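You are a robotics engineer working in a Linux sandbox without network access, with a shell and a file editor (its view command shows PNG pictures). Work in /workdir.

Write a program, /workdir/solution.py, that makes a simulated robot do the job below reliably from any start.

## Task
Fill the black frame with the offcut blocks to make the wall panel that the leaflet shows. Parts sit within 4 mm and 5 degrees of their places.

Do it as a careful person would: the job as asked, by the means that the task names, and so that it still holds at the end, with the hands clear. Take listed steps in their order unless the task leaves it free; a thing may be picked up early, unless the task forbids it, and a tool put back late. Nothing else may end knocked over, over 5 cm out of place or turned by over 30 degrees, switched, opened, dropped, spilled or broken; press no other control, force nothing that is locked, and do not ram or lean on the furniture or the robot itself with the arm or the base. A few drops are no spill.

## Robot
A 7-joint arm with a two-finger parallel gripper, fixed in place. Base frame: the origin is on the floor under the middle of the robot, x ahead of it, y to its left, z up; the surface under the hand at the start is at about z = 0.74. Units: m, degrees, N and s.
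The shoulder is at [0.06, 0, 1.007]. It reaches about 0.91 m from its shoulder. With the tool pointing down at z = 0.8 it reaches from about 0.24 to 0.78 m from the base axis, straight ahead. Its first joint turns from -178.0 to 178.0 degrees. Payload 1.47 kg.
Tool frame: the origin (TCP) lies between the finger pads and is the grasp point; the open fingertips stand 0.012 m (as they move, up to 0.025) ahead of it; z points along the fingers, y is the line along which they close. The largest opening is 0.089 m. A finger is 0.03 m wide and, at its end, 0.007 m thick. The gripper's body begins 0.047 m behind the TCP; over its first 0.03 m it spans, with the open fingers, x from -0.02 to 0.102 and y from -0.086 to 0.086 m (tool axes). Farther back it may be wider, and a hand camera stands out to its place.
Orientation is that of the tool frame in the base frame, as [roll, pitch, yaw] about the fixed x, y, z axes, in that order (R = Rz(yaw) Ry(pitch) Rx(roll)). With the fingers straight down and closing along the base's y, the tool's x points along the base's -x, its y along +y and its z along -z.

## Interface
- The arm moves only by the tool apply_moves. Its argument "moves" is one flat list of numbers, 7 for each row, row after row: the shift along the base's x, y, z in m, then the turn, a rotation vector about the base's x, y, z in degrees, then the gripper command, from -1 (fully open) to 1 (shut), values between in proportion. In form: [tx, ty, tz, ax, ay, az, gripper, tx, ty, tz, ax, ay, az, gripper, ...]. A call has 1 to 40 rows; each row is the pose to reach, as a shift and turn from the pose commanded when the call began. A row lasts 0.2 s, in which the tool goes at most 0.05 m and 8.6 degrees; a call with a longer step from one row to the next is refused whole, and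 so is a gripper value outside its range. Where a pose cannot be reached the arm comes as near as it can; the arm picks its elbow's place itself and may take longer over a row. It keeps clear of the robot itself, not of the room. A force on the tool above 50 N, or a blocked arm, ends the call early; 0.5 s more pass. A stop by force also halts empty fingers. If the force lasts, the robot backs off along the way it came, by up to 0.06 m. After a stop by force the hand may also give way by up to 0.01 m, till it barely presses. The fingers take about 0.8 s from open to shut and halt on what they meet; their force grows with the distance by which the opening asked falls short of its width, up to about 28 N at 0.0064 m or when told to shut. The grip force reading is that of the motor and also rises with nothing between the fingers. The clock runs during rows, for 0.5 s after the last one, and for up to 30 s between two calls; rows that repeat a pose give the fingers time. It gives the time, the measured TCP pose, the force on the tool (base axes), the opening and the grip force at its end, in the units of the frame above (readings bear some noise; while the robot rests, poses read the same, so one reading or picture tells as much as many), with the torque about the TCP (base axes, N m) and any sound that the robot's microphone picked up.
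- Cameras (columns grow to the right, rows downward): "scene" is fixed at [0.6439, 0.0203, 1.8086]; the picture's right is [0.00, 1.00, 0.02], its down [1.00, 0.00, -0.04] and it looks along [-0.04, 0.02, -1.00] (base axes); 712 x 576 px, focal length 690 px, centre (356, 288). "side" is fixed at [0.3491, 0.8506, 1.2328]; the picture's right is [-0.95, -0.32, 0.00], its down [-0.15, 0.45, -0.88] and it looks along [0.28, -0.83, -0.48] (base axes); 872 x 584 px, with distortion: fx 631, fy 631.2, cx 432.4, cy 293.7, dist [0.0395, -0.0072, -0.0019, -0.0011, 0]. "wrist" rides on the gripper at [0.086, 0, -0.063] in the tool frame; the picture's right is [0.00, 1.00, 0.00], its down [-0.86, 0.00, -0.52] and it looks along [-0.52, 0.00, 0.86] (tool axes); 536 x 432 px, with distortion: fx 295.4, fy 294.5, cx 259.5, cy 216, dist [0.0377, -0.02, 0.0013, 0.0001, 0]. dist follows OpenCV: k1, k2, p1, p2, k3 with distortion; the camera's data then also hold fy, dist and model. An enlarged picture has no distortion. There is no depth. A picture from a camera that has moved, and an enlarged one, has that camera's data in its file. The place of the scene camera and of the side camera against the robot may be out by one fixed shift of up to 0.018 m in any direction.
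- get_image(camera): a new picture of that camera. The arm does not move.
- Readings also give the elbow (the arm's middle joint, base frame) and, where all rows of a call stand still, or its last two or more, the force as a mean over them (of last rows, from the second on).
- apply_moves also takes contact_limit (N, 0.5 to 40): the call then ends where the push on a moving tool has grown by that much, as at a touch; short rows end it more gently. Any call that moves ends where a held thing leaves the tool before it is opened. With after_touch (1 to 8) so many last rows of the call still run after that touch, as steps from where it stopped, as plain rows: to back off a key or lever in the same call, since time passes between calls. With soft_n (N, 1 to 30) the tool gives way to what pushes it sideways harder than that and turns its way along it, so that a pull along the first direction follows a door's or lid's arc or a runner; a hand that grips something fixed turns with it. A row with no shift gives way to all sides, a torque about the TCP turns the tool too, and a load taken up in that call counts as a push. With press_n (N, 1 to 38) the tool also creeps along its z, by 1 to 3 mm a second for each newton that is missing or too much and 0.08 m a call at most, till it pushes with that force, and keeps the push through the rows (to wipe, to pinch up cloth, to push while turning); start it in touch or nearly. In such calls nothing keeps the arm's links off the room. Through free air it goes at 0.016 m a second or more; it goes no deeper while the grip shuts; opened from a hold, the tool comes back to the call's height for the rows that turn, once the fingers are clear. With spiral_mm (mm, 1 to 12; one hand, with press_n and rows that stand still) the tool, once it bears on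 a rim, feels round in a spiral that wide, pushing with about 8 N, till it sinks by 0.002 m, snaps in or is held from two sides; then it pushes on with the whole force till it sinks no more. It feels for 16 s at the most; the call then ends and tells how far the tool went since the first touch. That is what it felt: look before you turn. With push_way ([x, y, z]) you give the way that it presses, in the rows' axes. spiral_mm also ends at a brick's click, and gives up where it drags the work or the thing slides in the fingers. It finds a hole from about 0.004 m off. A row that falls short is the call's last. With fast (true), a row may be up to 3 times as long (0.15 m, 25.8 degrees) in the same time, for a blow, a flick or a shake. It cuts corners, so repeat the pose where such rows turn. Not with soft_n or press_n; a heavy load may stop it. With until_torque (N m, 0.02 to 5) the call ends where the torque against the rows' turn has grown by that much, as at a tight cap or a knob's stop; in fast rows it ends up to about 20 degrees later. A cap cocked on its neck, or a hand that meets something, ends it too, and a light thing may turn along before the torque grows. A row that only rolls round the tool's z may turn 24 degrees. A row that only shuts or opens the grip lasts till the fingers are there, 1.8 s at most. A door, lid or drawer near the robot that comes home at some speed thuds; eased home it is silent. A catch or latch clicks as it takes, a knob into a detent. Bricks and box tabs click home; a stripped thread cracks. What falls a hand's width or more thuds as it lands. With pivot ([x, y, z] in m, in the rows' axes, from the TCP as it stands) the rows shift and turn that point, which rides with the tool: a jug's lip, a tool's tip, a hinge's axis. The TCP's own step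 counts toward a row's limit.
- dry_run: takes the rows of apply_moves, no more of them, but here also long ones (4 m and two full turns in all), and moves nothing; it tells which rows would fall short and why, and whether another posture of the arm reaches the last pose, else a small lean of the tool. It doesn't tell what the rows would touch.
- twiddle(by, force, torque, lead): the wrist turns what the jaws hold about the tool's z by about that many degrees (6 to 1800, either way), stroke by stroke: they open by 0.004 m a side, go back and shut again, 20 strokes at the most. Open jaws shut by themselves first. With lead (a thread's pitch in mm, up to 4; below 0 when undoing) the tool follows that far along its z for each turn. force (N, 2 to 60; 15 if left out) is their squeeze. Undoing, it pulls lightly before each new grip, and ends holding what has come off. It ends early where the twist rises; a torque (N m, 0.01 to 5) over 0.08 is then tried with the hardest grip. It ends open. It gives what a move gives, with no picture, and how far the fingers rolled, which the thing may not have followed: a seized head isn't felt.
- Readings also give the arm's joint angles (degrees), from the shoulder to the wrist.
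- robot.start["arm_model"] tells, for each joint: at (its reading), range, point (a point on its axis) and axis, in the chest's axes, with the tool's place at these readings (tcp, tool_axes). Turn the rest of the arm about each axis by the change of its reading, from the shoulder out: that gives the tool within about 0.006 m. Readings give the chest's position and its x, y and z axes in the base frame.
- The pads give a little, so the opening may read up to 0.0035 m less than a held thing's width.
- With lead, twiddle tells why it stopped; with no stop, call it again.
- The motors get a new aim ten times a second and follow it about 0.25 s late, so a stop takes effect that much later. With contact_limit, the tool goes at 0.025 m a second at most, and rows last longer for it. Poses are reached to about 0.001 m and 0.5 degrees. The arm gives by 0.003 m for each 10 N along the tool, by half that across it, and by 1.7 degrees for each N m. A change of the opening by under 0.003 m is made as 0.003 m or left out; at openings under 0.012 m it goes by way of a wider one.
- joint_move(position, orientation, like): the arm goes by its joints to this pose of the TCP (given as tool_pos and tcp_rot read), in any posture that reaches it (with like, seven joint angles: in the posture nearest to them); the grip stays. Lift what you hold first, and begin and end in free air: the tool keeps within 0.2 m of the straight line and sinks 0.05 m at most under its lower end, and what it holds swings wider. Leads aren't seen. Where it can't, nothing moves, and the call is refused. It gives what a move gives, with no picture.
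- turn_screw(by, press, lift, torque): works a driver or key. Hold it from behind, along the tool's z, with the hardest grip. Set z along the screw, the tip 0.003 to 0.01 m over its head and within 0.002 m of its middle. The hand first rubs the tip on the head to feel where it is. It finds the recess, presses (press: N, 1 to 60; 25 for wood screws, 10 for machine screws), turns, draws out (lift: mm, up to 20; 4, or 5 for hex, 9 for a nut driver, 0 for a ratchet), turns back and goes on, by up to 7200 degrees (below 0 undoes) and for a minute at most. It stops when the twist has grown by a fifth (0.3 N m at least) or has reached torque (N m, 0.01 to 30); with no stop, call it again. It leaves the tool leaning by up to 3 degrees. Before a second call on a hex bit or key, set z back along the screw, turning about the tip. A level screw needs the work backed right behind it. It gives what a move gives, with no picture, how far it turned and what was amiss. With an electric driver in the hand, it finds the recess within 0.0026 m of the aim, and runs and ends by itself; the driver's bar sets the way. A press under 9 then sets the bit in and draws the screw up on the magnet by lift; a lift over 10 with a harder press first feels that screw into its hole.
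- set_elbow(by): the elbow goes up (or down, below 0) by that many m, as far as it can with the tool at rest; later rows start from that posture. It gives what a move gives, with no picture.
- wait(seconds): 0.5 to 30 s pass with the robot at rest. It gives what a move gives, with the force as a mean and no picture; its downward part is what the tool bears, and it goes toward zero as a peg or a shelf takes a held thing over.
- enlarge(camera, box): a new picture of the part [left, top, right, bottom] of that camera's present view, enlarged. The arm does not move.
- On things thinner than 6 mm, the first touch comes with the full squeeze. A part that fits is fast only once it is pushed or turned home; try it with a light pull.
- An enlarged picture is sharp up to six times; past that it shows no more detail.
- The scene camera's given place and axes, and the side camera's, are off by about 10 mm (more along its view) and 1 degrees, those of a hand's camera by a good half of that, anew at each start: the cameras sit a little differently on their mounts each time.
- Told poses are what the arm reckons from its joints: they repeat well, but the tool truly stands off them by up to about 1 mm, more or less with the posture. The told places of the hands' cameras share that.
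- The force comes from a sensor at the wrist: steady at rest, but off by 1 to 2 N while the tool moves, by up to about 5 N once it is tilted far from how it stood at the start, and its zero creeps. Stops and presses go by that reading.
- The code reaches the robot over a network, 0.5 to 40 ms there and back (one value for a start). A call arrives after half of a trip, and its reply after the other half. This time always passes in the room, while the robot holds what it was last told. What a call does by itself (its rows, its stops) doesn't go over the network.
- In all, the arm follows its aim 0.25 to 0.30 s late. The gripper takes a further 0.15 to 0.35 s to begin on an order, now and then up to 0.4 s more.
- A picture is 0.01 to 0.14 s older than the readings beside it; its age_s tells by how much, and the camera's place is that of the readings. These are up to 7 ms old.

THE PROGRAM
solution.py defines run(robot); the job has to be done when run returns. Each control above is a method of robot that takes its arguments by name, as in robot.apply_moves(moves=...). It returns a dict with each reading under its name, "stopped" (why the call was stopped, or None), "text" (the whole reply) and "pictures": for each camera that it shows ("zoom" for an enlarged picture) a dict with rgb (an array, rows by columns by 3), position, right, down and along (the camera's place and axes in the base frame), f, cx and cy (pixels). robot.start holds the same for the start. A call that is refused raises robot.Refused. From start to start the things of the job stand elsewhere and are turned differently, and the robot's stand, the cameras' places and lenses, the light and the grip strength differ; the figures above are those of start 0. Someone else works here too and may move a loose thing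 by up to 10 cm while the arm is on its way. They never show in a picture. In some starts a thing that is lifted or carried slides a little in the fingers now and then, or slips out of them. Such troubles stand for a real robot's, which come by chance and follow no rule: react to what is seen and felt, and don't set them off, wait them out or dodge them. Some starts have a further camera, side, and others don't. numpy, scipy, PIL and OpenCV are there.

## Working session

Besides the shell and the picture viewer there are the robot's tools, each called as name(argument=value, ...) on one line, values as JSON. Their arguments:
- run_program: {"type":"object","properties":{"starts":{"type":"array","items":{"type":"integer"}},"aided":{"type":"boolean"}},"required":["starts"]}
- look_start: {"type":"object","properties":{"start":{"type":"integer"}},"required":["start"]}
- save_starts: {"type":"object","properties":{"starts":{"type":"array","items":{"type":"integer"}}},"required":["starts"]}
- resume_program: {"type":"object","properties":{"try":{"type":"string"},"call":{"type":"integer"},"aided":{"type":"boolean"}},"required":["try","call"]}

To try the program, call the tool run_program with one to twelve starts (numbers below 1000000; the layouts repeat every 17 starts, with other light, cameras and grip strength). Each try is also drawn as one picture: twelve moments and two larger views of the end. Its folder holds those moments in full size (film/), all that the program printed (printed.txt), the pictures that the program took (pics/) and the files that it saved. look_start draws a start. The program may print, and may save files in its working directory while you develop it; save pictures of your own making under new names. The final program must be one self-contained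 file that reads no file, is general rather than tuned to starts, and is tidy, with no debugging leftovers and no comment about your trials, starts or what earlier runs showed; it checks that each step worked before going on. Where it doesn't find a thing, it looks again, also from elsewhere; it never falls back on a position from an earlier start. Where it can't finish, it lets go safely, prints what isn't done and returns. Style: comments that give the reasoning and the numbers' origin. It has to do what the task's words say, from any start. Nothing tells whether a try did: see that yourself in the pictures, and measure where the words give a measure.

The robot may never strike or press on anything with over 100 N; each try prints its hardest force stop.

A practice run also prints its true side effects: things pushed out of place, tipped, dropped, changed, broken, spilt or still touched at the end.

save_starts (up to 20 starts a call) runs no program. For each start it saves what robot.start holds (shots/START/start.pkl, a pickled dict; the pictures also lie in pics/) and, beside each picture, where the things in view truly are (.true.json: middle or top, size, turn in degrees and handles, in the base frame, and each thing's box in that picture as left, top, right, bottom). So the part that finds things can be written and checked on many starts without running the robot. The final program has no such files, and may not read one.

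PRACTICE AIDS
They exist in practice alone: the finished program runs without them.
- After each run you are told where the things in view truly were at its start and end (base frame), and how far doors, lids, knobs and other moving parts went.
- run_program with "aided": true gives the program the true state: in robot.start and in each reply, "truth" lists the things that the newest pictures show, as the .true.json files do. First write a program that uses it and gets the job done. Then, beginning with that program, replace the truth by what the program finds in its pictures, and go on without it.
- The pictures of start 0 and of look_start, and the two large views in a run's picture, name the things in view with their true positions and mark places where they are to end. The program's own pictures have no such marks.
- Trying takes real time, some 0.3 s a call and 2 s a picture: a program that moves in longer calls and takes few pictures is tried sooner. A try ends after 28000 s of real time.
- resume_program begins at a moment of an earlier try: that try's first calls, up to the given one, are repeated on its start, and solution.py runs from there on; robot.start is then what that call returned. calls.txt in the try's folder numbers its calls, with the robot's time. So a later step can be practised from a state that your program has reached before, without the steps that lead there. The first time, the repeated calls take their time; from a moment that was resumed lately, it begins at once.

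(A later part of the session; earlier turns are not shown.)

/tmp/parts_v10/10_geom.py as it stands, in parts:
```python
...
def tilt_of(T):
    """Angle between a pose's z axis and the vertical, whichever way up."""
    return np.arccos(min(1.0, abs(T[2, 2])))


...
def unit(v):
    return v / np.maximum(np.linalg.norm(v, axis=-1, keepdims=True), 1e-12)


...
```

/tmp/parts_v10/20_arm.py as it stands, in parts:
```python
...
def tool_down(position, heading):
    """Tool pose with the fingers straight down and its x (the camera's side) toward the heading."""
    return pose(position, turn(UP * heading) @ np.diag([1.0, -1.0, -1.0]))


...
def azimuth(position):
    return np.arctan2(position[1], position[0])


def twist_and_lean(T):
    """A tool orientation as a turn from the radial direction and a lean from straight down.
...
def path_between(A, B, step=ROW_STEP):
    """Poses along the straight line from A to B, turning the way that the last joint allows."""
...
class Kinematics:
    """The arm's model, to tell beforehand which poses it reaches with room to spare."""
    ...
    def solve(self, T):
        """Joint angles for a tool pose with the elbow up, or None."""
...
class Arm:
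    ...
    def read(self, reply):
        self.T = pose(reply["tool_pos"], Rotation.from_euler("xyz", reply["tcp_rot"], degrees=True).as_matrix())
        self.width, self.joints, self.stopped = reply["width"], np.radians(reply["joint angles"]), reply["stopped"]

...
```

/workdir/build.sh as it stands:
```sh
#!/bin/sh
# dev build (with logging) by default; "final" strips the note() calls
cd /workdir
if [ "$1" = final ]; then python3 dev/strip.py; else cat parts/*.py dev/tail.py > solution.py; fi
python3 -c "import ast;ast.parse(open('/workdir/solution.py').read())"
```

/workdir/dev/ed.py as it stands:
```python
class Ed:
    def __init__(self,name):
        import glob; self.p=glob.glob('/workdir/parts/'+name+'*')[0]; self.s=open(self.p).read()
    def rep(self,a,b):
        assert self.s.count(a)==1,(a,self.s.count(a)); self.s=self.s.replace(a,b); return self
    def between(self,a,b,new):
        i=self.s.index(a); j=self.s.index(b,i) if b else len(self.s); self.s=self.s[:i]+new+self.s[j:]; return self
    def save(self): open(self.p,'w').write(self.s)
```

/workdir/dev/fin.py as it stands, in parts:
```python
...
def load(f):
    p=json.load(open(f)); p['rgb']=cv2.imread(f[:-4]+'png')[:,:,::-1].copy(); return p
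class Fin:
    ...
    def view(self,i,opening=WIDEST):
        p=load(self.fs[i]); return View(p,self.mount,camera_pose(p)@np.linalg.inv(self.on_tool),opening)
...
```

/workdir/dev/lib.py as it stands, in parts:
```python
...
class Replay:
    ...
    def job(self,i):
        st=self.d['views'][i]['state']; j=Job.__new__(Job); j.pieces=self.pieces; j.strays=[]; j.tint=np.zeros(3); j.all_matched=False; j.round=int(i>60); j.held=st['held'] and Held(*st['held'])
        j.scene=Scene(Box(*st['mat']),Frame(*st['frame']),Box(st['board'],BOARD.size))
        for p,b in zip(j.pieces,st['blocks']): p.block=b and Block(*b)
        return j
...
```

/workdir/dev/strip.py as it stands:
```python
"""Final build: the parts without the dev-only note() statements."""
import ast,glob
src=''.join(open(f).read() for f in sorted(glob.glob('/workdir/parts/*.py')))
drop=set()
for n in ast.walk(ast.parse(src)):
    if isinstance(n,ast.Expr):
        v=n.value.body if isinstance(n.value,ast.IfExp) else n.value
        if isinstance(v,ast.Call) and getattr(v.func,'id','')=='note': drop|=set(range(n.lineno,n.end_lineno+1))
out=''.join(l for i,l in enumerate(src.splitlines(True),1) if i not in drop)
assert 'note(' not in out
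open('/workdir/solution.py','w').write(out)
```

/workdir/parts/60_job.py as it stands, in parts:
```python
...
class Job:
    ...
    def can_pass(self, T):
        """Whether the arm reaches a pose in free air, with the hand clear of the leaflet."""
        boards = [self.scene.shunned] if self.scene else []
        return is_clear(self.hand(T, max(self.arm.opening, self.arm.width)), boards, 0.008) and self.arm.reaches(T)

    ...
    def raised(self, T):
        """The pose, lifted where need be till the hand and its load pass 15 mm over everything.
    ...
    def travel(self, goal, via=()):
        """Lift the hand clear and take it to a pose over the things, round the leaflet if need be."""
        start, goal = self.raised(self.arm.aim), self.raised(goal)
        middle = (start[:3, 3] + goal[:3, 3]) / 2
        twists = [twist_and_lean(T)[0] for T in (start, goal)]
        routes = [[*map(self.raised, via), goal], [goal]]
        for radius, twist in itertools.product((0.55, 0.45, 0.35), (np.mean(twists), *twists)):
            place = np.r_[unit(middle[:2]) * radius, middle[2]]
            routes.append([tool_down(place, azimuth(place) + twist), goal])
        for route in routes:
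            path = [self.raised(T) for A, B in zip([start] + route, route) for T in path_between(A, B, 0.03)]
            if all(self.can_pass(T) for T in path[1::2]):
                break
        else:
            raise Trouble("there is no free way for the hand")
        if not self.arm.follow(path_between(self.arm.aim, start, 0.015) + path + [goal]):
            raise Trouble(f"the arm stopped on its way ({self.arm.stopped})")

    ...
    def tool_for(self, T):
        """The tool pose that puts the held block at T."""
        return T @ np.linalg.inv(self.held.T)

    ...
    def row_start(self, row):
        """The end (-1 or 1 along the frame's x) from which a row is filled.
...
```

View /workdir/pics/sheet.png

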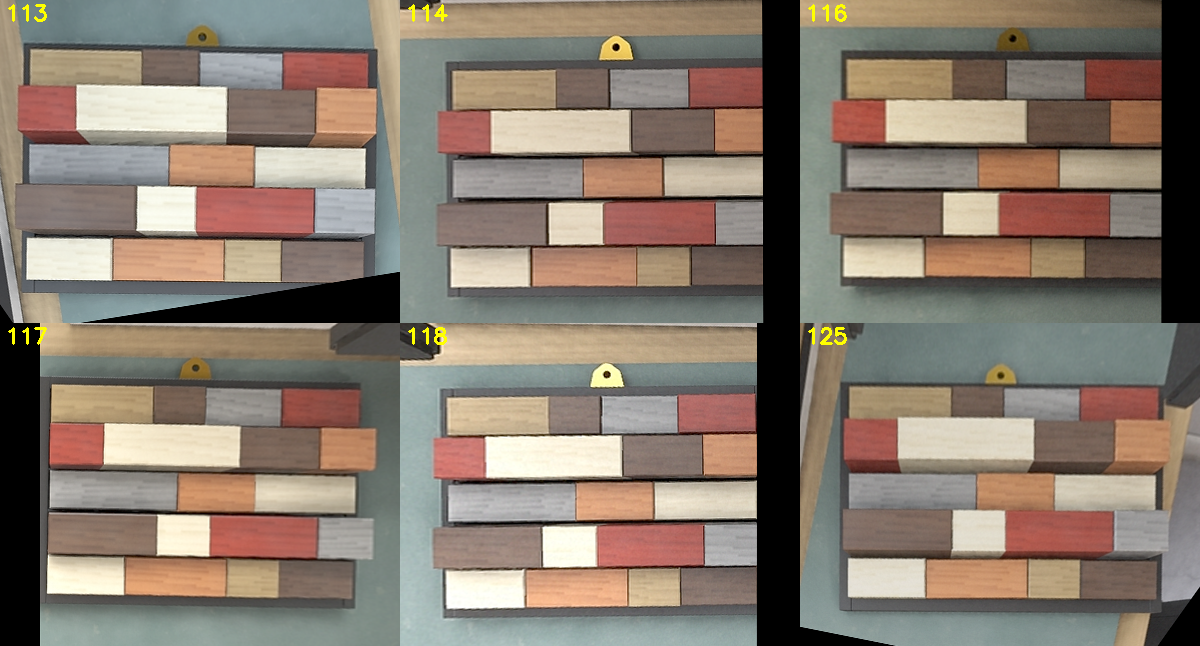

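```bash
cd /workdir && cat > /tmp/w.py <<'EOF'
exec(open('dev/r9.py').read().split("if __name__")[0])
import types
np.set_printoptions(precision=3)
R=Replay('runs/029_start117'); j=R.job(73); v=R.view(73)
kin=Kinematics(pickle.load(open('shots/0/start.pkl','rb')))
j.arm=types.SimpleNamespace(aim=v.tool,T=v.tool,opening=.024,width=.036,reaches=lambda T:kin.solve(T) is not None)
print('tool',v.tool[:3,3],'twist',np.degrees(twist_and_lean(v.tool)[0]),'lean',np.degrees(twist_and_lean(v.tool)[1]),'q',np.degrees(kin.solve(v.tool)))
print('held',j.held.T)
P=j.pieces[15]; print(P, j.row_start(4))
seat=j.seat(P,1)[0]; T=j.raised(j.tool_for(seat)); print('goal',T[:3,3],np.degrees(twist_and_lean(T)[0]),j.can_pass(T))
for A in path_between(j.raised(v.tool),T,.03): print(A[:3,3],np.degrees(twist_and_lean(A)[0]).round(),j.can_pass(A),kin.solve(A) is not None)
EOF
python3 /tmp/w.py 2>&1 | head -50
```

```text
tool [0.434 0.267 0.849] twist 94.25491290515255 lean [ -6.425 -35.906   0.   ] q [ 42.283   2.229   0.    142.101 -69.698  30.166 -22.852]
held [[ 1.     0.     0.001  0.   ]
 [ 0.    -1.    -0.    -0.   ]
 [ 0.001  0.    -1.     0.024]
 [ 0.     0.     0.     1.   ]]
the thin 72 mm block of row 5, 0 mm from the left 1
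goal [0.479 0.089 0.832] -100.63630872646894 True
[0.436 0.261 0.848] 88.0 True True
[0.438 0.255 0.847] 81.0 True True
[0.439 0.248 0.847] 74.0 True True
[0.441 0.242 0.846] 67.0 True True
[0.442 0.236 0.846] 61.0 False False
[0.444 0.23  0.845] 54.0 False False
[0.445 0.224 0.844] 47.0 False False
[0.447 0.218 0.844] 40.0 False False
[0.448 0.212 0.843] 34.0 False False
[0.45  0.206 0.843] 27.0 False False
[0.452 0.199 0.842] 20.0 False False
[0.453 0.193 0.842] 14.0 False False
[0.455 0.187 0.841] 7.0 False False
[0.456 0.181 0.84 ] 0.0 False False
[0.458 0.175 0.84 ] -7.0 False False
[0.459 0.169 0.839] -13.0 False False
[0.461 0.163 0.839] -20.0 False False
[0.462 0.156 0.838] -27.0 False False
[0.464 0.15  0.837] -33.0 True True
[0.466 0.144 0.837] -40.0 True True
[0.467 0.138 0.836] -47.0 True True
[0.469 0.132 0.836] -54.0 True True
[0.47  0.126 0.835] -60.0 True True
[0.472 0.12  0.835] -67.0 True True
[0.473 0.114 0.834] -74.0 True True
[0.475 0.107 0.833] -80.0 True True
[0.476 0.101 0.833] -87.0 True True
[0.478 0.095 0.832] -94.0 True True
[0.479 0.089 0.832] -101.0 True True
```

```bash
cd /workdir && cat > /tmp/e.py <<'EOF'
exec(open('dev/ed.py').read())
e=Ed('60_job')
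e.rep('''        """Lift the hand clear and take it to a pose over the things, round the leaflet if need be."""''',
'''        """Lift the hand clear and take it to a pose over the things.

        Where the straight way is barred, it tries by way of an upright pose: at either end, to keep
        a leaning wrist within its range, or nearer to the base, to get round the leaflet.
        """''')
e.rep('''        routes = [[*map(self.raised, via), goal], [goal]]
        for radius, twist in itertools.product((0.55, 0.45, 0.35), (np.mean(twists), *twists)):
            place = np.r_[unit(middle[:2]) * radius, middle[2]]
            routes.append([tool_down(place, azimuth(place) + twist), goal])
''','''        places = [start[:3, 3], goal[:3, 3]] + [np.r_[unit(middle[:2]) * r, middle[2]] for r in (0.55, 0.45, 0.35)]
        routes = [[*map(self.raised, via), goal], [goal]]
        routes += [[tool_down(place, azimuth(place) + twist), goal]
                   for place, twist in itertools.product(places, (np.mean(twists), *twists))]
''')
e.save()
EOF
python3 /tmp/e.py && ./build.sh && sed -i '/^for A in path_between/d' /tmp/w.py && cat >> /tmp/w.py <<'EOF'
def fo(p):
    print(len(p),[(round(np.degrees(twist_and_lean(A)[0])),round(np.degrees(tilt_of(A)))) for A in p[::4]]); return True
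j.arm.follow=fo; j.travel(j.tool_for(seat))
EOF
python3 /tmp/w.py | tail -1
```

```text
32 [(94, 36), (66, 26), (39, 16), (11, 5), (-15, 0), (-40, 0), (-64, 0), (-88, 0)]
```

```bash
cd /workdir && sed -i 's/barred, it tries by way of an upright pose/barred, it goes by way of an upright pose/' parts/60_job.py && ./build.sh && cp -r parts /tmp/parts_v12
```

```text
(no output)
```

run_program(starts=[119,122,123,129,132,130], aided=true)

```text
start 119: the program ran to its end; ended at 1538 s after 867 calls; force stops 0; side effects: none; picture: runs/030_start119/film.png
truly, at the start (base frame, m): black panel frame middle [0.673, 0.03, 0.76], turned -90.0 degrees; long thin oak block middle [0.702, 0.268, 0.76], turned -90.0 degrees; short thin walnut block middle [0.627, 0.455, 0.761], turned 135.0 degrees; medium thin grey block middle [0.568, -0.302, 0.76], turned -91.0 degrees; medium thin red block middle [0.568, -0.196, 0.761], turned -89.0 degrees; short thick red block middle [0.702, -0.184, 0.767], turned -91.0 degrees; longest thick maple block middle [0.769, -0.22, 0.768], turned -91.0 degrees; medium thick walnut block middle [0.635, -0.302, 0.767], turned -91.0 degrees; short thick cherry block middle [0.827, 0.273, 0.762], turned -18.0 degrees; longest thin grey block middle [0.501, -0.302, 0.76], turned -92.0 degrees; medium thin cherry block middle [0.635, -0.196, 0.761], turned -91.0 degrees; long thin maple block middle [0.761, 0.391, 0.76], turned 82.0 degrees; long thick walnut block middle [0.702, -0.29, 0.768], turned -88.0 degrees; short thick maple block middle [0.51, 0.166, 0.767], turned -80.0 degrees; long thick red block middle [0.568, 0.35, 0.767], turned -88.0 degrees; short thick grey block middle [0.482, -0.121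, 0.768], turned 70.0 degrees
truly, at the end (base frame, m): black panel frame middle [0.673, 0.031, 0.76], turned -90.0 degrees; long thin oak block middle [0.741, 0.128, 0.769], turned -90.0 degrees; short thin walnut block middle [0.74, 0.056, 0.77], turned 90.0 degrees; medium thin grey block middle [0.741, -0.004, 0.769], turned -90.0 degrees; medium thin red block middle [0.741, -0.076, 0.77], turned -90.0 degrees; short thick red block middle [0.701, 0.152, 0.776], turned -90.0 degrees; longest thick maple block middle [0.7, 0.068, 0.777], turned -90.0 degrees; medium thick walnut block middle [0.701, -0.028, 0.776], turned -90.0 degrees; short thick cherry block middle [0.701, -0.088, 0.777], turned -90.0 degrees; longest thin grey block middle [0.661, 0.116, 0.769], turned -90.0 degrees; medium thin cherry block middle [0.661, 0.02, 0.77], turned -90.0 degrees; long thin maple block middle [0.661, -0.064, 0.769], turned 90.0 degrees; long thick walnut block middle [0.621, 0.128, 0.777], turned -90.0 degrees; short thick maple block middle [0.621, 0.056, 0.776], turned 90.0 degrees; long thick red block middle [0.621, -0.016, 0.776], turned -90.0 degrees; short thick grey block middle [0.621, -0.089, 0.777], turned 90.0 degrees
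Setback: the arm stopped on its way (TEST DROP).
Setback: the arm stopped on its way (TEST DROP).
Setback: the arm stopped on its way (stopped in row 6: the held thing left the tool; the commanded pose is now the measured one).
Setback: the arm stopped on its way (TEST DROP).
Setback: the arm stopped on its way (TEST DROP).
Setback: the arm stopped on its way (TEST DROP).
Setback: the arm stopped on its way (TEST DROP).
Setback: the arm stopped on its way (TEST DROP).
Setback: the arm stopped on its way (TEST DROP).
Setback: TEST stood on end.

start 122: the program ran to its end; ended at 1398 s after 834 calls; force stops 0; side effects: none; picture: runs/030_start122/film.png
truly, at the start (base frame, m): black panel frame middle [0.623, -0.02, 0.76], turned -90.0 degrees; long thin oak block middle [0.666, 0.214, 0.76], turned -91.0 degrees; short thin walnut block middle [0.651, 0.402, 0.761], turned -11.0 degrees; medium thin grey block middle [0.518, -0.352, 0.76], turned -91.0 degrees; medium thin red block middle [0.518, -0.246, 0.761], turned -89.0 degrees; short thick red block middle [0.725, -0.22, 0.767], turned 110.0 degrees; longest thick maple block middle [0.736, -0.376, 0.768], turned -58.0 degrees; medium thick walnut block middle [0.585, -0.352, 0.767], turned -91.0 degrees; short thick cherry block middle [0.809, 0.258, 0.756], turned 140.0 degrees; longest thin grey block middle [0.409, -0.337, 0.755], turned 90.0 degrees; medium thin cherry block middle [0.585, -0.246, 0.761], turned -91.0 degrees; long thin maple block middle [0.719, 0.3, 0.76], turned -92.0 degrees; long thick walnut block middle [0.652, -0.34, 0.768], turned -88.0 degrees; short thick maple block middle [0.518, 0.194, 0.767], turned -89.0 degrees; long thick red block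 middle [0.518, 0.336, 0.767], turned 107.0 degrees; short thick grey block middle [0.455, -0.024, 0.768], turned 155.0 degrees
truly, at the end (base frame, m): black panel frame middle [0.623, -0.02, 0.76], turned -90.0 degrees; long thin oak block middle [0.69, 0.074, 0.769], turned -90.0 degrees; short thin walnut block middle [0.691, 0.002, 0.77], turned -90.0 degrees; medium thin grey block middle [0.691, -0.058, 0.769], turned -90.0 degrees; medium thin red block middle [0.691, -0.13, 0.77], turned -90.0 degrees; short thick red block middle [0.651, 0.099, 0.776], turned 90.0 degrees; longest thick maple block middle [0.651, 0.014, 0.777], turned -90.0 degrees; medium thick walnut block middle [0.65, -0.082, 0.776], turned -90.0 degrees; short thick cherry block middle [0.651, -0.142, 0.777], turned 90.0 degrees; longest thin grey block middle [0.611, 0.062, 0.769], turned 90.0 degrees; medium thin cherry block middle [0.611, -0.034, 0.77], turned -90.0 degrees; long thin maple block middle [0.611, -0.118, 0.769], turned -90.0 degrees; long thick walnut block middle [0.571, 0.074, 0.777], turned -90.0 degrees; short thick maple block middle [0.571, 0.002, 0.776], turned -90.0 degrees; long thick red block middle [0.57, -0.07, 0.776], turned 90.0 degrees; short thick grey block middle [0.571, -0.142, 0.777], turned 90.0 degrees
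Setback: the arm stopped on its way (TEST DROP).
Setback: the arm stopped on its way (TEST DROP).
Setback: a block slipped from the fingers.
Setback: the arm stopped on its way (TEST DROP).
Setback: the arm stopped on its way (TEST DROP).
Setback: the thin 96 mm block of row 3, 192 mm from the left is no longer where it was.
Setback: the arm stopped on its way (stopped in row 5: the held thing left the tool; the commanded pose is now the measured one).
Setback: the arm stopped on its way (TEST DROP).
Setback: the arm stopped on its way (TEST DROP).
Setback: the arm stopped on its way (stopped in row 6: the held thing left the tool; the commanded pose is now the measured one).

start 123: the program ran to its end; ended at 1322 s after 740 calls; force stops 0; side effects: none; picture: runs/030_start123/film.png
truly, at the start (base frame, m): black panel frame middle [0.473, -0.02, 0.76], turned -90.0 degrees; long thin oak block middle [0.502, 0.218, 0.76], turned -90.0 degrees; short thin walnut block middle [0.524, 0.391, 0.761], turned 141.0 degrees; medium thin grey block middle [0.368, -0.352, 0.76], turned -91.0 degrees; medium thin red block middle [0.505, -0.263, 0.761], turned -72.0 degrees; short thick red block middle [0.638, -0.273, 0.755], turned -140.0 degrees; longest thick maple block middle [0.569, -0.27, 0.768], turned -91.0 degrees; medium thick walnut block middle [0.425, -0.391, 0.767], turned 85.0 degrees; short thick cherry block middle [0.569, 0.194, 0.768], turned -89.0 degrees; longest thin grey block middle [0.301, -0.352, 0.76], turned -92.0 degrees; medium thin cherry block middle [0.435, -0.246, 0.761], turned -91.0 degrees; long thin maple block middle [0.569, 0.3, 0.76], turned -92.0 degrees; long thick walnut block middle [0.519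, -0.381, 0.768], turned -169.0 degrees; short thick maple block middle [0.261, 0.106, 0.765], turned -43.0 degrees; long thick red block middle [0.368, 0.3, 0.767], turned -89.0 degrees; short thick grey block middle [0.287, -0.14, 0.768], turned -74.0 degrees
truly, at the end (base frame, m): black panel frame middle [0.473, -0.021, 0.76], turned -90.0 degrees; long thin oak block middle [0.541, 0.074, 0.769], turned -90.0 degrees; short thin walnut block middle [0.54, 0.002, 0.77], turned 90.0 degrees; medium thin grey block middle [0.54, -0.058, 0.769], turned -90.0 degrees; medium thin red block middle [0.54, -0.13, 0.77], turned -90.0 degrees; short thick red block middle [0.5, 0.098, 0.776], turned -90.0 degrees; longest thick maple block middle [0.5, 0.014, 0.777], turned -90.0 degrees; medium thick walnut block middle [0.501, -0.082, 0.776], turned 90.0 degrees; short thick cherry block middle [0.5, -0.142, 0.777], turned -90.0 degrees; longest thin grey block middle [0.46, 0.062, 0.769], turned -90.0 degrees; medium thin cherry block middle [0.46, -0.034, 0.77], turned -90.0 degrees; long thin maple block middle [0.461, -0.118, 0.769], turned -90.0 degrees; long thick walnut block middle [0.421, 0.074, 0.777], turned -90.0 degrees; short thick maple block middle [0.421, 0.002, 0.776], turned -90.0 degrees; long thick red block middle [0.42, -0.07, 0.776], turned -90.0 degrees; short thick grey block middle [0.42, -0.142, 0.777], turned -90.0 degrees
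Setback: the arm stopped on its way (TEST DROP).
Setback: the arm stopped on its way (TEST DROP).
Setback: the thin 48 mm block of row 5, 168 mm from the left is no longer where it was.
Setback: the arm stopped on its way (TEST DROP).
Setback: the arm stopped on its way (TEST DROP).
Setback: the arm stopped on its way (stopped in row 7: the held thing left the tool; the commanded pose is now the measured one).
Setback: the arm stopped on its way (TEST DROP).
Setback: it found no way there; nothing moved.
Setback: the arm stopped on its way (TEST DROP).

start 129: the program ran to its end; ended at 1589 s after 923 calls; force stops 0; side effects: none; picture: runs/030_start129/film.png
truly, at the start (base frame, m): black panel frame middle [0.573, 0.08, 0.76], turned -90.0 degrees; long thin oak block middle [0.591, 0.318, 0.76], turned 127.0 degrees; short thin walnut block middle [0.504, 0.494, 0.761], turned 115.0 degrees; medium thin grey block middle [0.468, -0.252, 0.76], turned -91.0 degrees; medium thin red block middle [0.468, -0.146, 0.761], turned -89.0 degrees; short thick red block middle [0.749, -0.178, 0.755], turned 6.0 degrees; longest thick maple block middle [0.669, -0.17, 0.768], turned -91.0 degrees; medium thick walnut block middle [0.535, -0.252, 0.767], turned -91.0 degrees; short thick cherry block middle [0.769, 0.38, 0.756], turned 137.0 degrees; longest thin grey block middle [0.365, -0.168, 0.759], turned 75.0 degrees; medium thin cherry block middle [0.535, -0.146, 0.761], turned -91.0 degrees; long thin maple block middle [0.669, 0.4, 0.76], turned -92.0 degrees; long thick walnut block middle [0.602, -0.24, 0.768], turned -88.0 degrees; short thick maple block middle [0.468, 0.294, 0.767], turned -89.0 degrees; long thick red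 block middle [0.468, 0.4, 0.767], turned -88.0 degrees; short thick grey block middle [0.359, 0.106, 0.765], turned -154.0 degrees
truly, at the end (base frame, m): black panel frame middle [0.573, 0.084, 0.76], turned -90.0 degrees; long thin oak block middle [0.64, 0.181, 0.769], turned 90.0 degrees; short thin walnut block middle [0.64, 0.109, 0.77], turned 90.0 degrees; medium thin grey block middle [0.64, 0.049, 0.769], turned -90.0 degrees; medium thin red block middle [0.64, -0.023, 0.77], turned -90.0 degrees; short thick red block middle [0.6, 0.205, 0.776], turned 90.0 degrees; longest thick maple block middle [0.6, 0.121, 0.777], turned -90.0 degrees; medium thick walnut block middle [0.6, 0.025, 0.776], turned -90.0 degrees; short thick cherry block middle [0.6, -0.035, 0.777], turned 90.0 degrees; longest thin grey block middle [0.56, 0.169, 0.769], turned 90.0 degrees; medium thin cherry block middle [0.56, 0.073, 0.77], turned -90.0 degrees; long thin maple block middle [0.56, -0.011, 0.769], turned -90.0 degrees; long thick walnut block middle [0.52, 0.181, 0.777], turned -90.0 degrees; short thick maple block middle [0.519, 0.109, 0.776], turned -90.0 degrees; long thick red block middle [0.52, 0.037, 0.776], turned -90.0 degrees; short thick grey block middle [0.52, -0.035, 0.777], turned -90.0 degrees
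Setback: the arm stopped on its way (TEST DROP).
Setback: the arm stopped on its way (TEST DROP).
Setback: the arm stopped on its way (TEST DROP).
Setback: the arm stopped on its way (TEST DROP).
Setback: the arm stopped on its way (TEST DROP).
Setback: the arm stopped on its way (TEST DROP).
Setback: the arm stopped on its way (TEST DROP).
Setback: the arm stopped on its way (TEST DROP).
Setback: the fingers did not close on the thick 96 mm block of row 4, 0 mm from the left.
Setback: the arm stopped on its way (stopped in row 5: the held thing left the tool; the commanded pose is now the measured one).
Setback: the thick 96 mm block of row 4, 144 mm from the left does not go into its place.

start 132: the program ran to its end; ended at 1708 s after 991 calls; force stops 0; side effects: none; picture: runs/030_start132/film.png
truly, at the start (base frame, m): black panel frame middle [0.573, 0.03, 0.76], turned -90.0 degrees; long thin oak block middle [0.602, 0.268, 0.76], turned -90.0 degrees; short thin walnut block middle [0.535, 0.374, 0.761], turned -92.0 degrees; medium thin grey block middle [0.468, -0.302, 0.76], turned -91.0 degrees; medium thin red block middle [0.468, -0.196, 0.761], turned -89.0 degrees; short thick red block middle [0.602, -0.184, 0.767], turned -91.0 degrees; longest thick maple block middle [0.666, -0.246, 0.768], turned -178.0 degrees; medium thick walnut block middle [0.543, -0.323, 0.767], turned 89.0 degrees; short thick cherry block middle [0.739, 0.308, 0.756], turned -70.0 degrees; longest thin grey block middle [0.382, -0.253, 0.76], turned 61.0 degrees; medium thin cherry block middle [0.535, -0.196, 0.761], turned -91.0 degrees; long thin maple block middle [0.669, 0.35, 0.76], turned -92.0 degrees; long thick walnut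 block middle [0.625, -0.319, 0.768], turned 179.0 degrees; short thick maple block middle [0.395, 0.207, 0.767], turned -102.0 degrees; long thick red block middle [0.468, 0.35, 0.767], turned -88.0 degrees; short thick grey block middle [0.357, 0.098, 0.764], turned 47.0 degrees
truly, at the end (base frame, m): black panel frame middle [0.574, 0.031, 0.76], turned -90.0 degrees; long thin oak block middle [0.641, 0.126, 0.769], turned -90.0 degrees; short thin walnut block middle [0.641, 0.053, 0.77], turned -90.0 degrees; medium thin grey block middle [0.642, -0.007, 0.769], turned -90.0 degrees; medium thin red block middle [0.641, -0.079, 0.77], turned -90.0 degrees; short thick red block middle [0.601, 0.152, 0.776], turned -90.0 degrees; longest thick maple block middle [0.601, 0.068, 0.777], turned -90.0 degrees; medium thick walnut block middle [0.601, -0.028, 0.776], turned -90.0 degrees; short thick cherry block middle [0.602, -0.089, 0.777], turned -90.0 degrees; longest thin grey block middle [0.561, 0.116, 0.769], turned 90.0 degrees; medium thin cherry block middle [0.562, 0.019, 0.77], turned -90.0 degrees; long thin maple block middle [0.561, -0.066, 0.769], turned -90.0 degrees; long thick walnut block middle [0.521, 0.128, 0.777], turned -90.0 degrees; short thick maple block middle [0.521, 0.056, 0.776], turned -90.0 degrees; long thick red block middle [0.522, -0.016, 0.776], turned -90.0 degrees; short thick grey block middle [0.522, -0.089, 0.777], turned 90.0 degrees
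Setback: the arm stopped on its way (TEST DROP).
Setback: the arm stopped on its way (TEST DROP).
Setback: the arm stopped on its way (TEST DROP).
Setback: the arm stopped on its way (TEST DROP).
Setback: the arm stopped on its way (stopped in row 5: the held thing left the tool; the commanded pose is now the measured one).
Setback: the arm stopped on its way (TEST DROP).
Setback: the arm stopped on its way (TEST DROP).
Setback: the arm stopped on its way (stopped in row 6: the held thing left the tool; the commanded pose is now the measured one).
Setback: the arm stopped on its way (stopped in row 6: the held thing left the tool; the commanded pose is now the measured one).
Setback: the arm stopped on its way (TEST DROP).
Setback: the arm stopped on its way (TEST DROP).
Setback: the arm stopped on its way (stopped in row 5: the held thing left the tool; the commanded pose is now the measured one).

start 130: the program ran to its end; ended at 1319 s after 750 calls; force stops 0; side effects: none; picture: runs/030_start130/film.png
truly, at the start (base frame, m): black panel frame middle [0.448, -0.007, 0.76], turned 171.0 degrees; long thin oak block middle [0.502, 0.218, 0.76], turned -90.0 degrees; short thin walnut block middle [0.435, 0.324, 0.761], turned -92.0 degrees; medium thin grey block middle [0.368, -0.352, 0.76], turned -91.0 degrees; medium thin red block middle [0.368, -0.246, 0.761], turned -89.0 degrees; short thick red block middle [0.553, -0.217, 0.767], turned 121.0 degrees; longest thick maple block middle [0.586, -0.367, 0.768], turned -68.0 degrees; medium thick walnut block middle [0.435, -0.352, 0.767], turned -91.0 degrees; short thick cherry block middle [0.667, 0.286, 0.756], turned -127.0 degrees; longest thin grey block middle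 [0.301, -0.352, 0.76], turned -92.0 degrees; medium thin cherry block middle [0.435, -0.246, 0.761], turned -91.0 degrees; long thin maple block middle [0.569, 0.3, 0.76], turned -92.0 degrees; long thick walnut block middle [0.502, -0.34, 0.768], turned -88.0 degrees; short thick maple block middle [0.368, 0.194, 0.767], turned -89.0 degrees; long thick red block middle [0.368, 0.3, 0.767], turned -89.0 degrees; short thick grey block middle [0.296, -0.208, 0.768], turned 95.0 degrees
truly, at the end (base frame, m): black panel frame middle [0.449, -0.007, 0.76], turned 171.0 degrees; long thin oak block middle [0.534, -0.088, 0.769], turned 171.0 degrees; short thin walnut block middle [0.463, -0.077, 0.77], turned 171.0 degrees; medium thin grey block middle [0.404, -0.068, 0.769], turned -9.0 degrees; medium thin red block middle [0.333, -0.056, 0.77], turned -9.0 degrees; short thick red block middle [0.564, -0.052, 0.776], turned 171.0 degrees; longest thick maple block middle [0.481, -0.039, 0.777], turned -9.0 degrees; medium thick walnut block middle [0.386, -0.024, 0.776], turned -9.0 degrees; short thick cherry block middle [0.326, -0.015, 0.777], turned -9.0 degrees; longest thin grey block middle [0.535, -0.007, 0.769], turned -9.0 degrees; medium thin cherry block middle [0.44, 0.008, 0.77], turned -9.0 degrees; long thin maple block middle [0.357, 0.021, 0.769], turned 171.0 degrees; long thick walnut block middle [0.553, 0.031, 0.777], turned -9.0 degrees; short thick maple block middle [0.482, 0.042, 0.776], turned 171.0 degrees; long thick red block middle [0.41, 0.052, 0.776], turned 171.0 degrees; short thick grey block middle [0.339, 0.063, 0.777], turned 171.0 degrees
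Setback: the arm stopped on its way (TEST DROP).
Setback: the arm stopped on its way (TEST DROP).
Setback: the arm stopped on its way (TEST DROP).
Setback: the arm stopped on its way (TEST DROP).
Setback: the arm stopped on its way (TEST DROP).
Setback: the arm stopped on its way (TEST DROP).
Setback: the arm stopped on its way (TEST DROP).
Setback: the arm stopped on its way (stopped in row 8: the held thing left the tool; the commanded pose is now the measured one).
Setback: the arm stopped on its way (TEST DROP).
```

```bash
cd /workdir; F() { grep -v -E " (spot|candidate|known|colours) " $1 | cut -c1-135; }; grep -n -i "joint_move" runs/030_start123/calls.txt | tr '\n' ';'; echo; F runs/030_start129/log.txt | grep -B24 -A2 "does not go" | grep -v -E "frame|neighbour"; cat > /tmp/w.py <<'EOF'
import re
L=open('/workdir/runs/030_start123/log.txt').read().splitlines()
for a,b in zip(L,L[1:]):
    if ' lay ' in a and (' candidate ' in b or ' known ' in b or ' stock ' in b): print(a[:120]); print(b[:60])
print([ (l.split()[1],l.split()[2]) for l in L if ' stock ' in l or 'TROUBLE' in l])
EOF
python3 /tmp/w.py
```

```text
2:2 5.5 s joint_move;65:65 120.8 s joint_move;214:214 397.3 s joint_move;230:230 429.4 s joint_move;373:373 676.7 s joint_move;443:443 786.2 s joint_move;628:628 1130.0 s joint_move;
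 1487  1342 v252 pushed 4.31 [-1.3 -2.9 -0.2] [ 2.83  0.14 10.04]
 1492  1344 v252 down 3.05 [-1.1 -1.8  0.7] [ 2.78 -0.81  3.14]
 1492  1344 v252 again 
 1495  1346 v253 in hand 0.88 -1.45 d [1.08 0.31 0.75] [ 0.   -0.16 -0.  ] t30.6
 1498  1348 v253 blocked 35.12 [-0.6  0.2  0.6]
 1498  1348 v253 again 
 1500  1350 v254 in hand 0.86 -1.00 d [-0.23 -0.14 -0.56] [-0.   -0.19  0.  ] t30.6
 1503  1352 v254 blocked 35.22 [-0.7  0.5  0. ]
 1503  1352 v254 again 
 1504  1353 v255 in hand 0.85 -1.04 d [-0.3  -0.1  -0.22] [-0.   -0.43  0.  ] t30.6
 1507  1356 v255 blocked 34.37 [-0.9  0.8  0. ]
 1507  1356 v255 again 
 1508  1357 v256 in hand 0.85 -1.42 d [-0.13  0.29  0.2 ] [-0.   -0.22  0.  ] t30.6
 1511  1359 v256 blocked 34.89 [-0.5  0.4  0.3]
 1511  1359 v256 again 
 1511  1359 v256 TROUBLE the thick 96 mm block of row 4, 144 mm from the left does not go into its place
 1514  1362 v257 in hand 0.85 -1.21 d [-0.12  0.08  0.2 ] [-0.   -0.12  0.  ] t30.6
 1516  1364 v258 in hand 0.86 -1.30 d [0.25 0.16 0.15] [-0.  -0.1  0. ] t30.6
 1278  1090 v200 lay the thick 96 mm block of row 4, 0 mm from the left 1
 1328  1168 v214 candidate 0.38 [460.8  -21.79 760.  ]
[('71', 'v23'), ('135', 'v27'), ('174', 'v41'), ('334', 'v57'), ('373', 'v71'), ('457', 'v78'), ('500', 'v92'), ('627', 'v115'), ('668', 'v119'), ('711', 'v133'), ('737', 'v134'), ('776', 'v148'), ('948', 'v167'), ('990', 'v181'), ('1050', 'v186'), ('1090', 'v200'), ('1168', 'v214'), ('1187', 'v215'), ('1226', 'v229'), ('1322', 'v246')]
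```

```bash
cd /workdir && ls parts && wc -l parts/* && grep -n "straighten_up\|def unwind\|joint_move" parts/*
```

```text
00_head.py
10_geom.py
15_kit.py
20_arm.py
30_view.py
40_frame.py
42_leaflet.py
45_blocks.py
50_grasp.py
60_job.py
   23 parts/00_head.py
  107 parts/10_geom.py
   18 parts/15_kit.py
  177 parts/20_arm.py
  309 parts/30_view.py
   98 parts/40_frame.py
   89 parts/42_leaflet.py
  328 parts/45_blocks.py
   54 parts/50_grasp.py
  667 parts/60_job.py
 1870 total
parts/20_arm.py:172:    def unwind(self, T):
parts/20_arm.py:175:        self.read(self.robot.joint_move(position=T[:3, 3].tolist(), orientation=angles.tolist(),
parts/60_job.py:87:    def straighten_up(self):
parts/60_job.py:122:            self.straighten_up()
parts/60_job.py:142:        self.straighten_up()
parts/60_job.py:620:        self.straighten_up()
```

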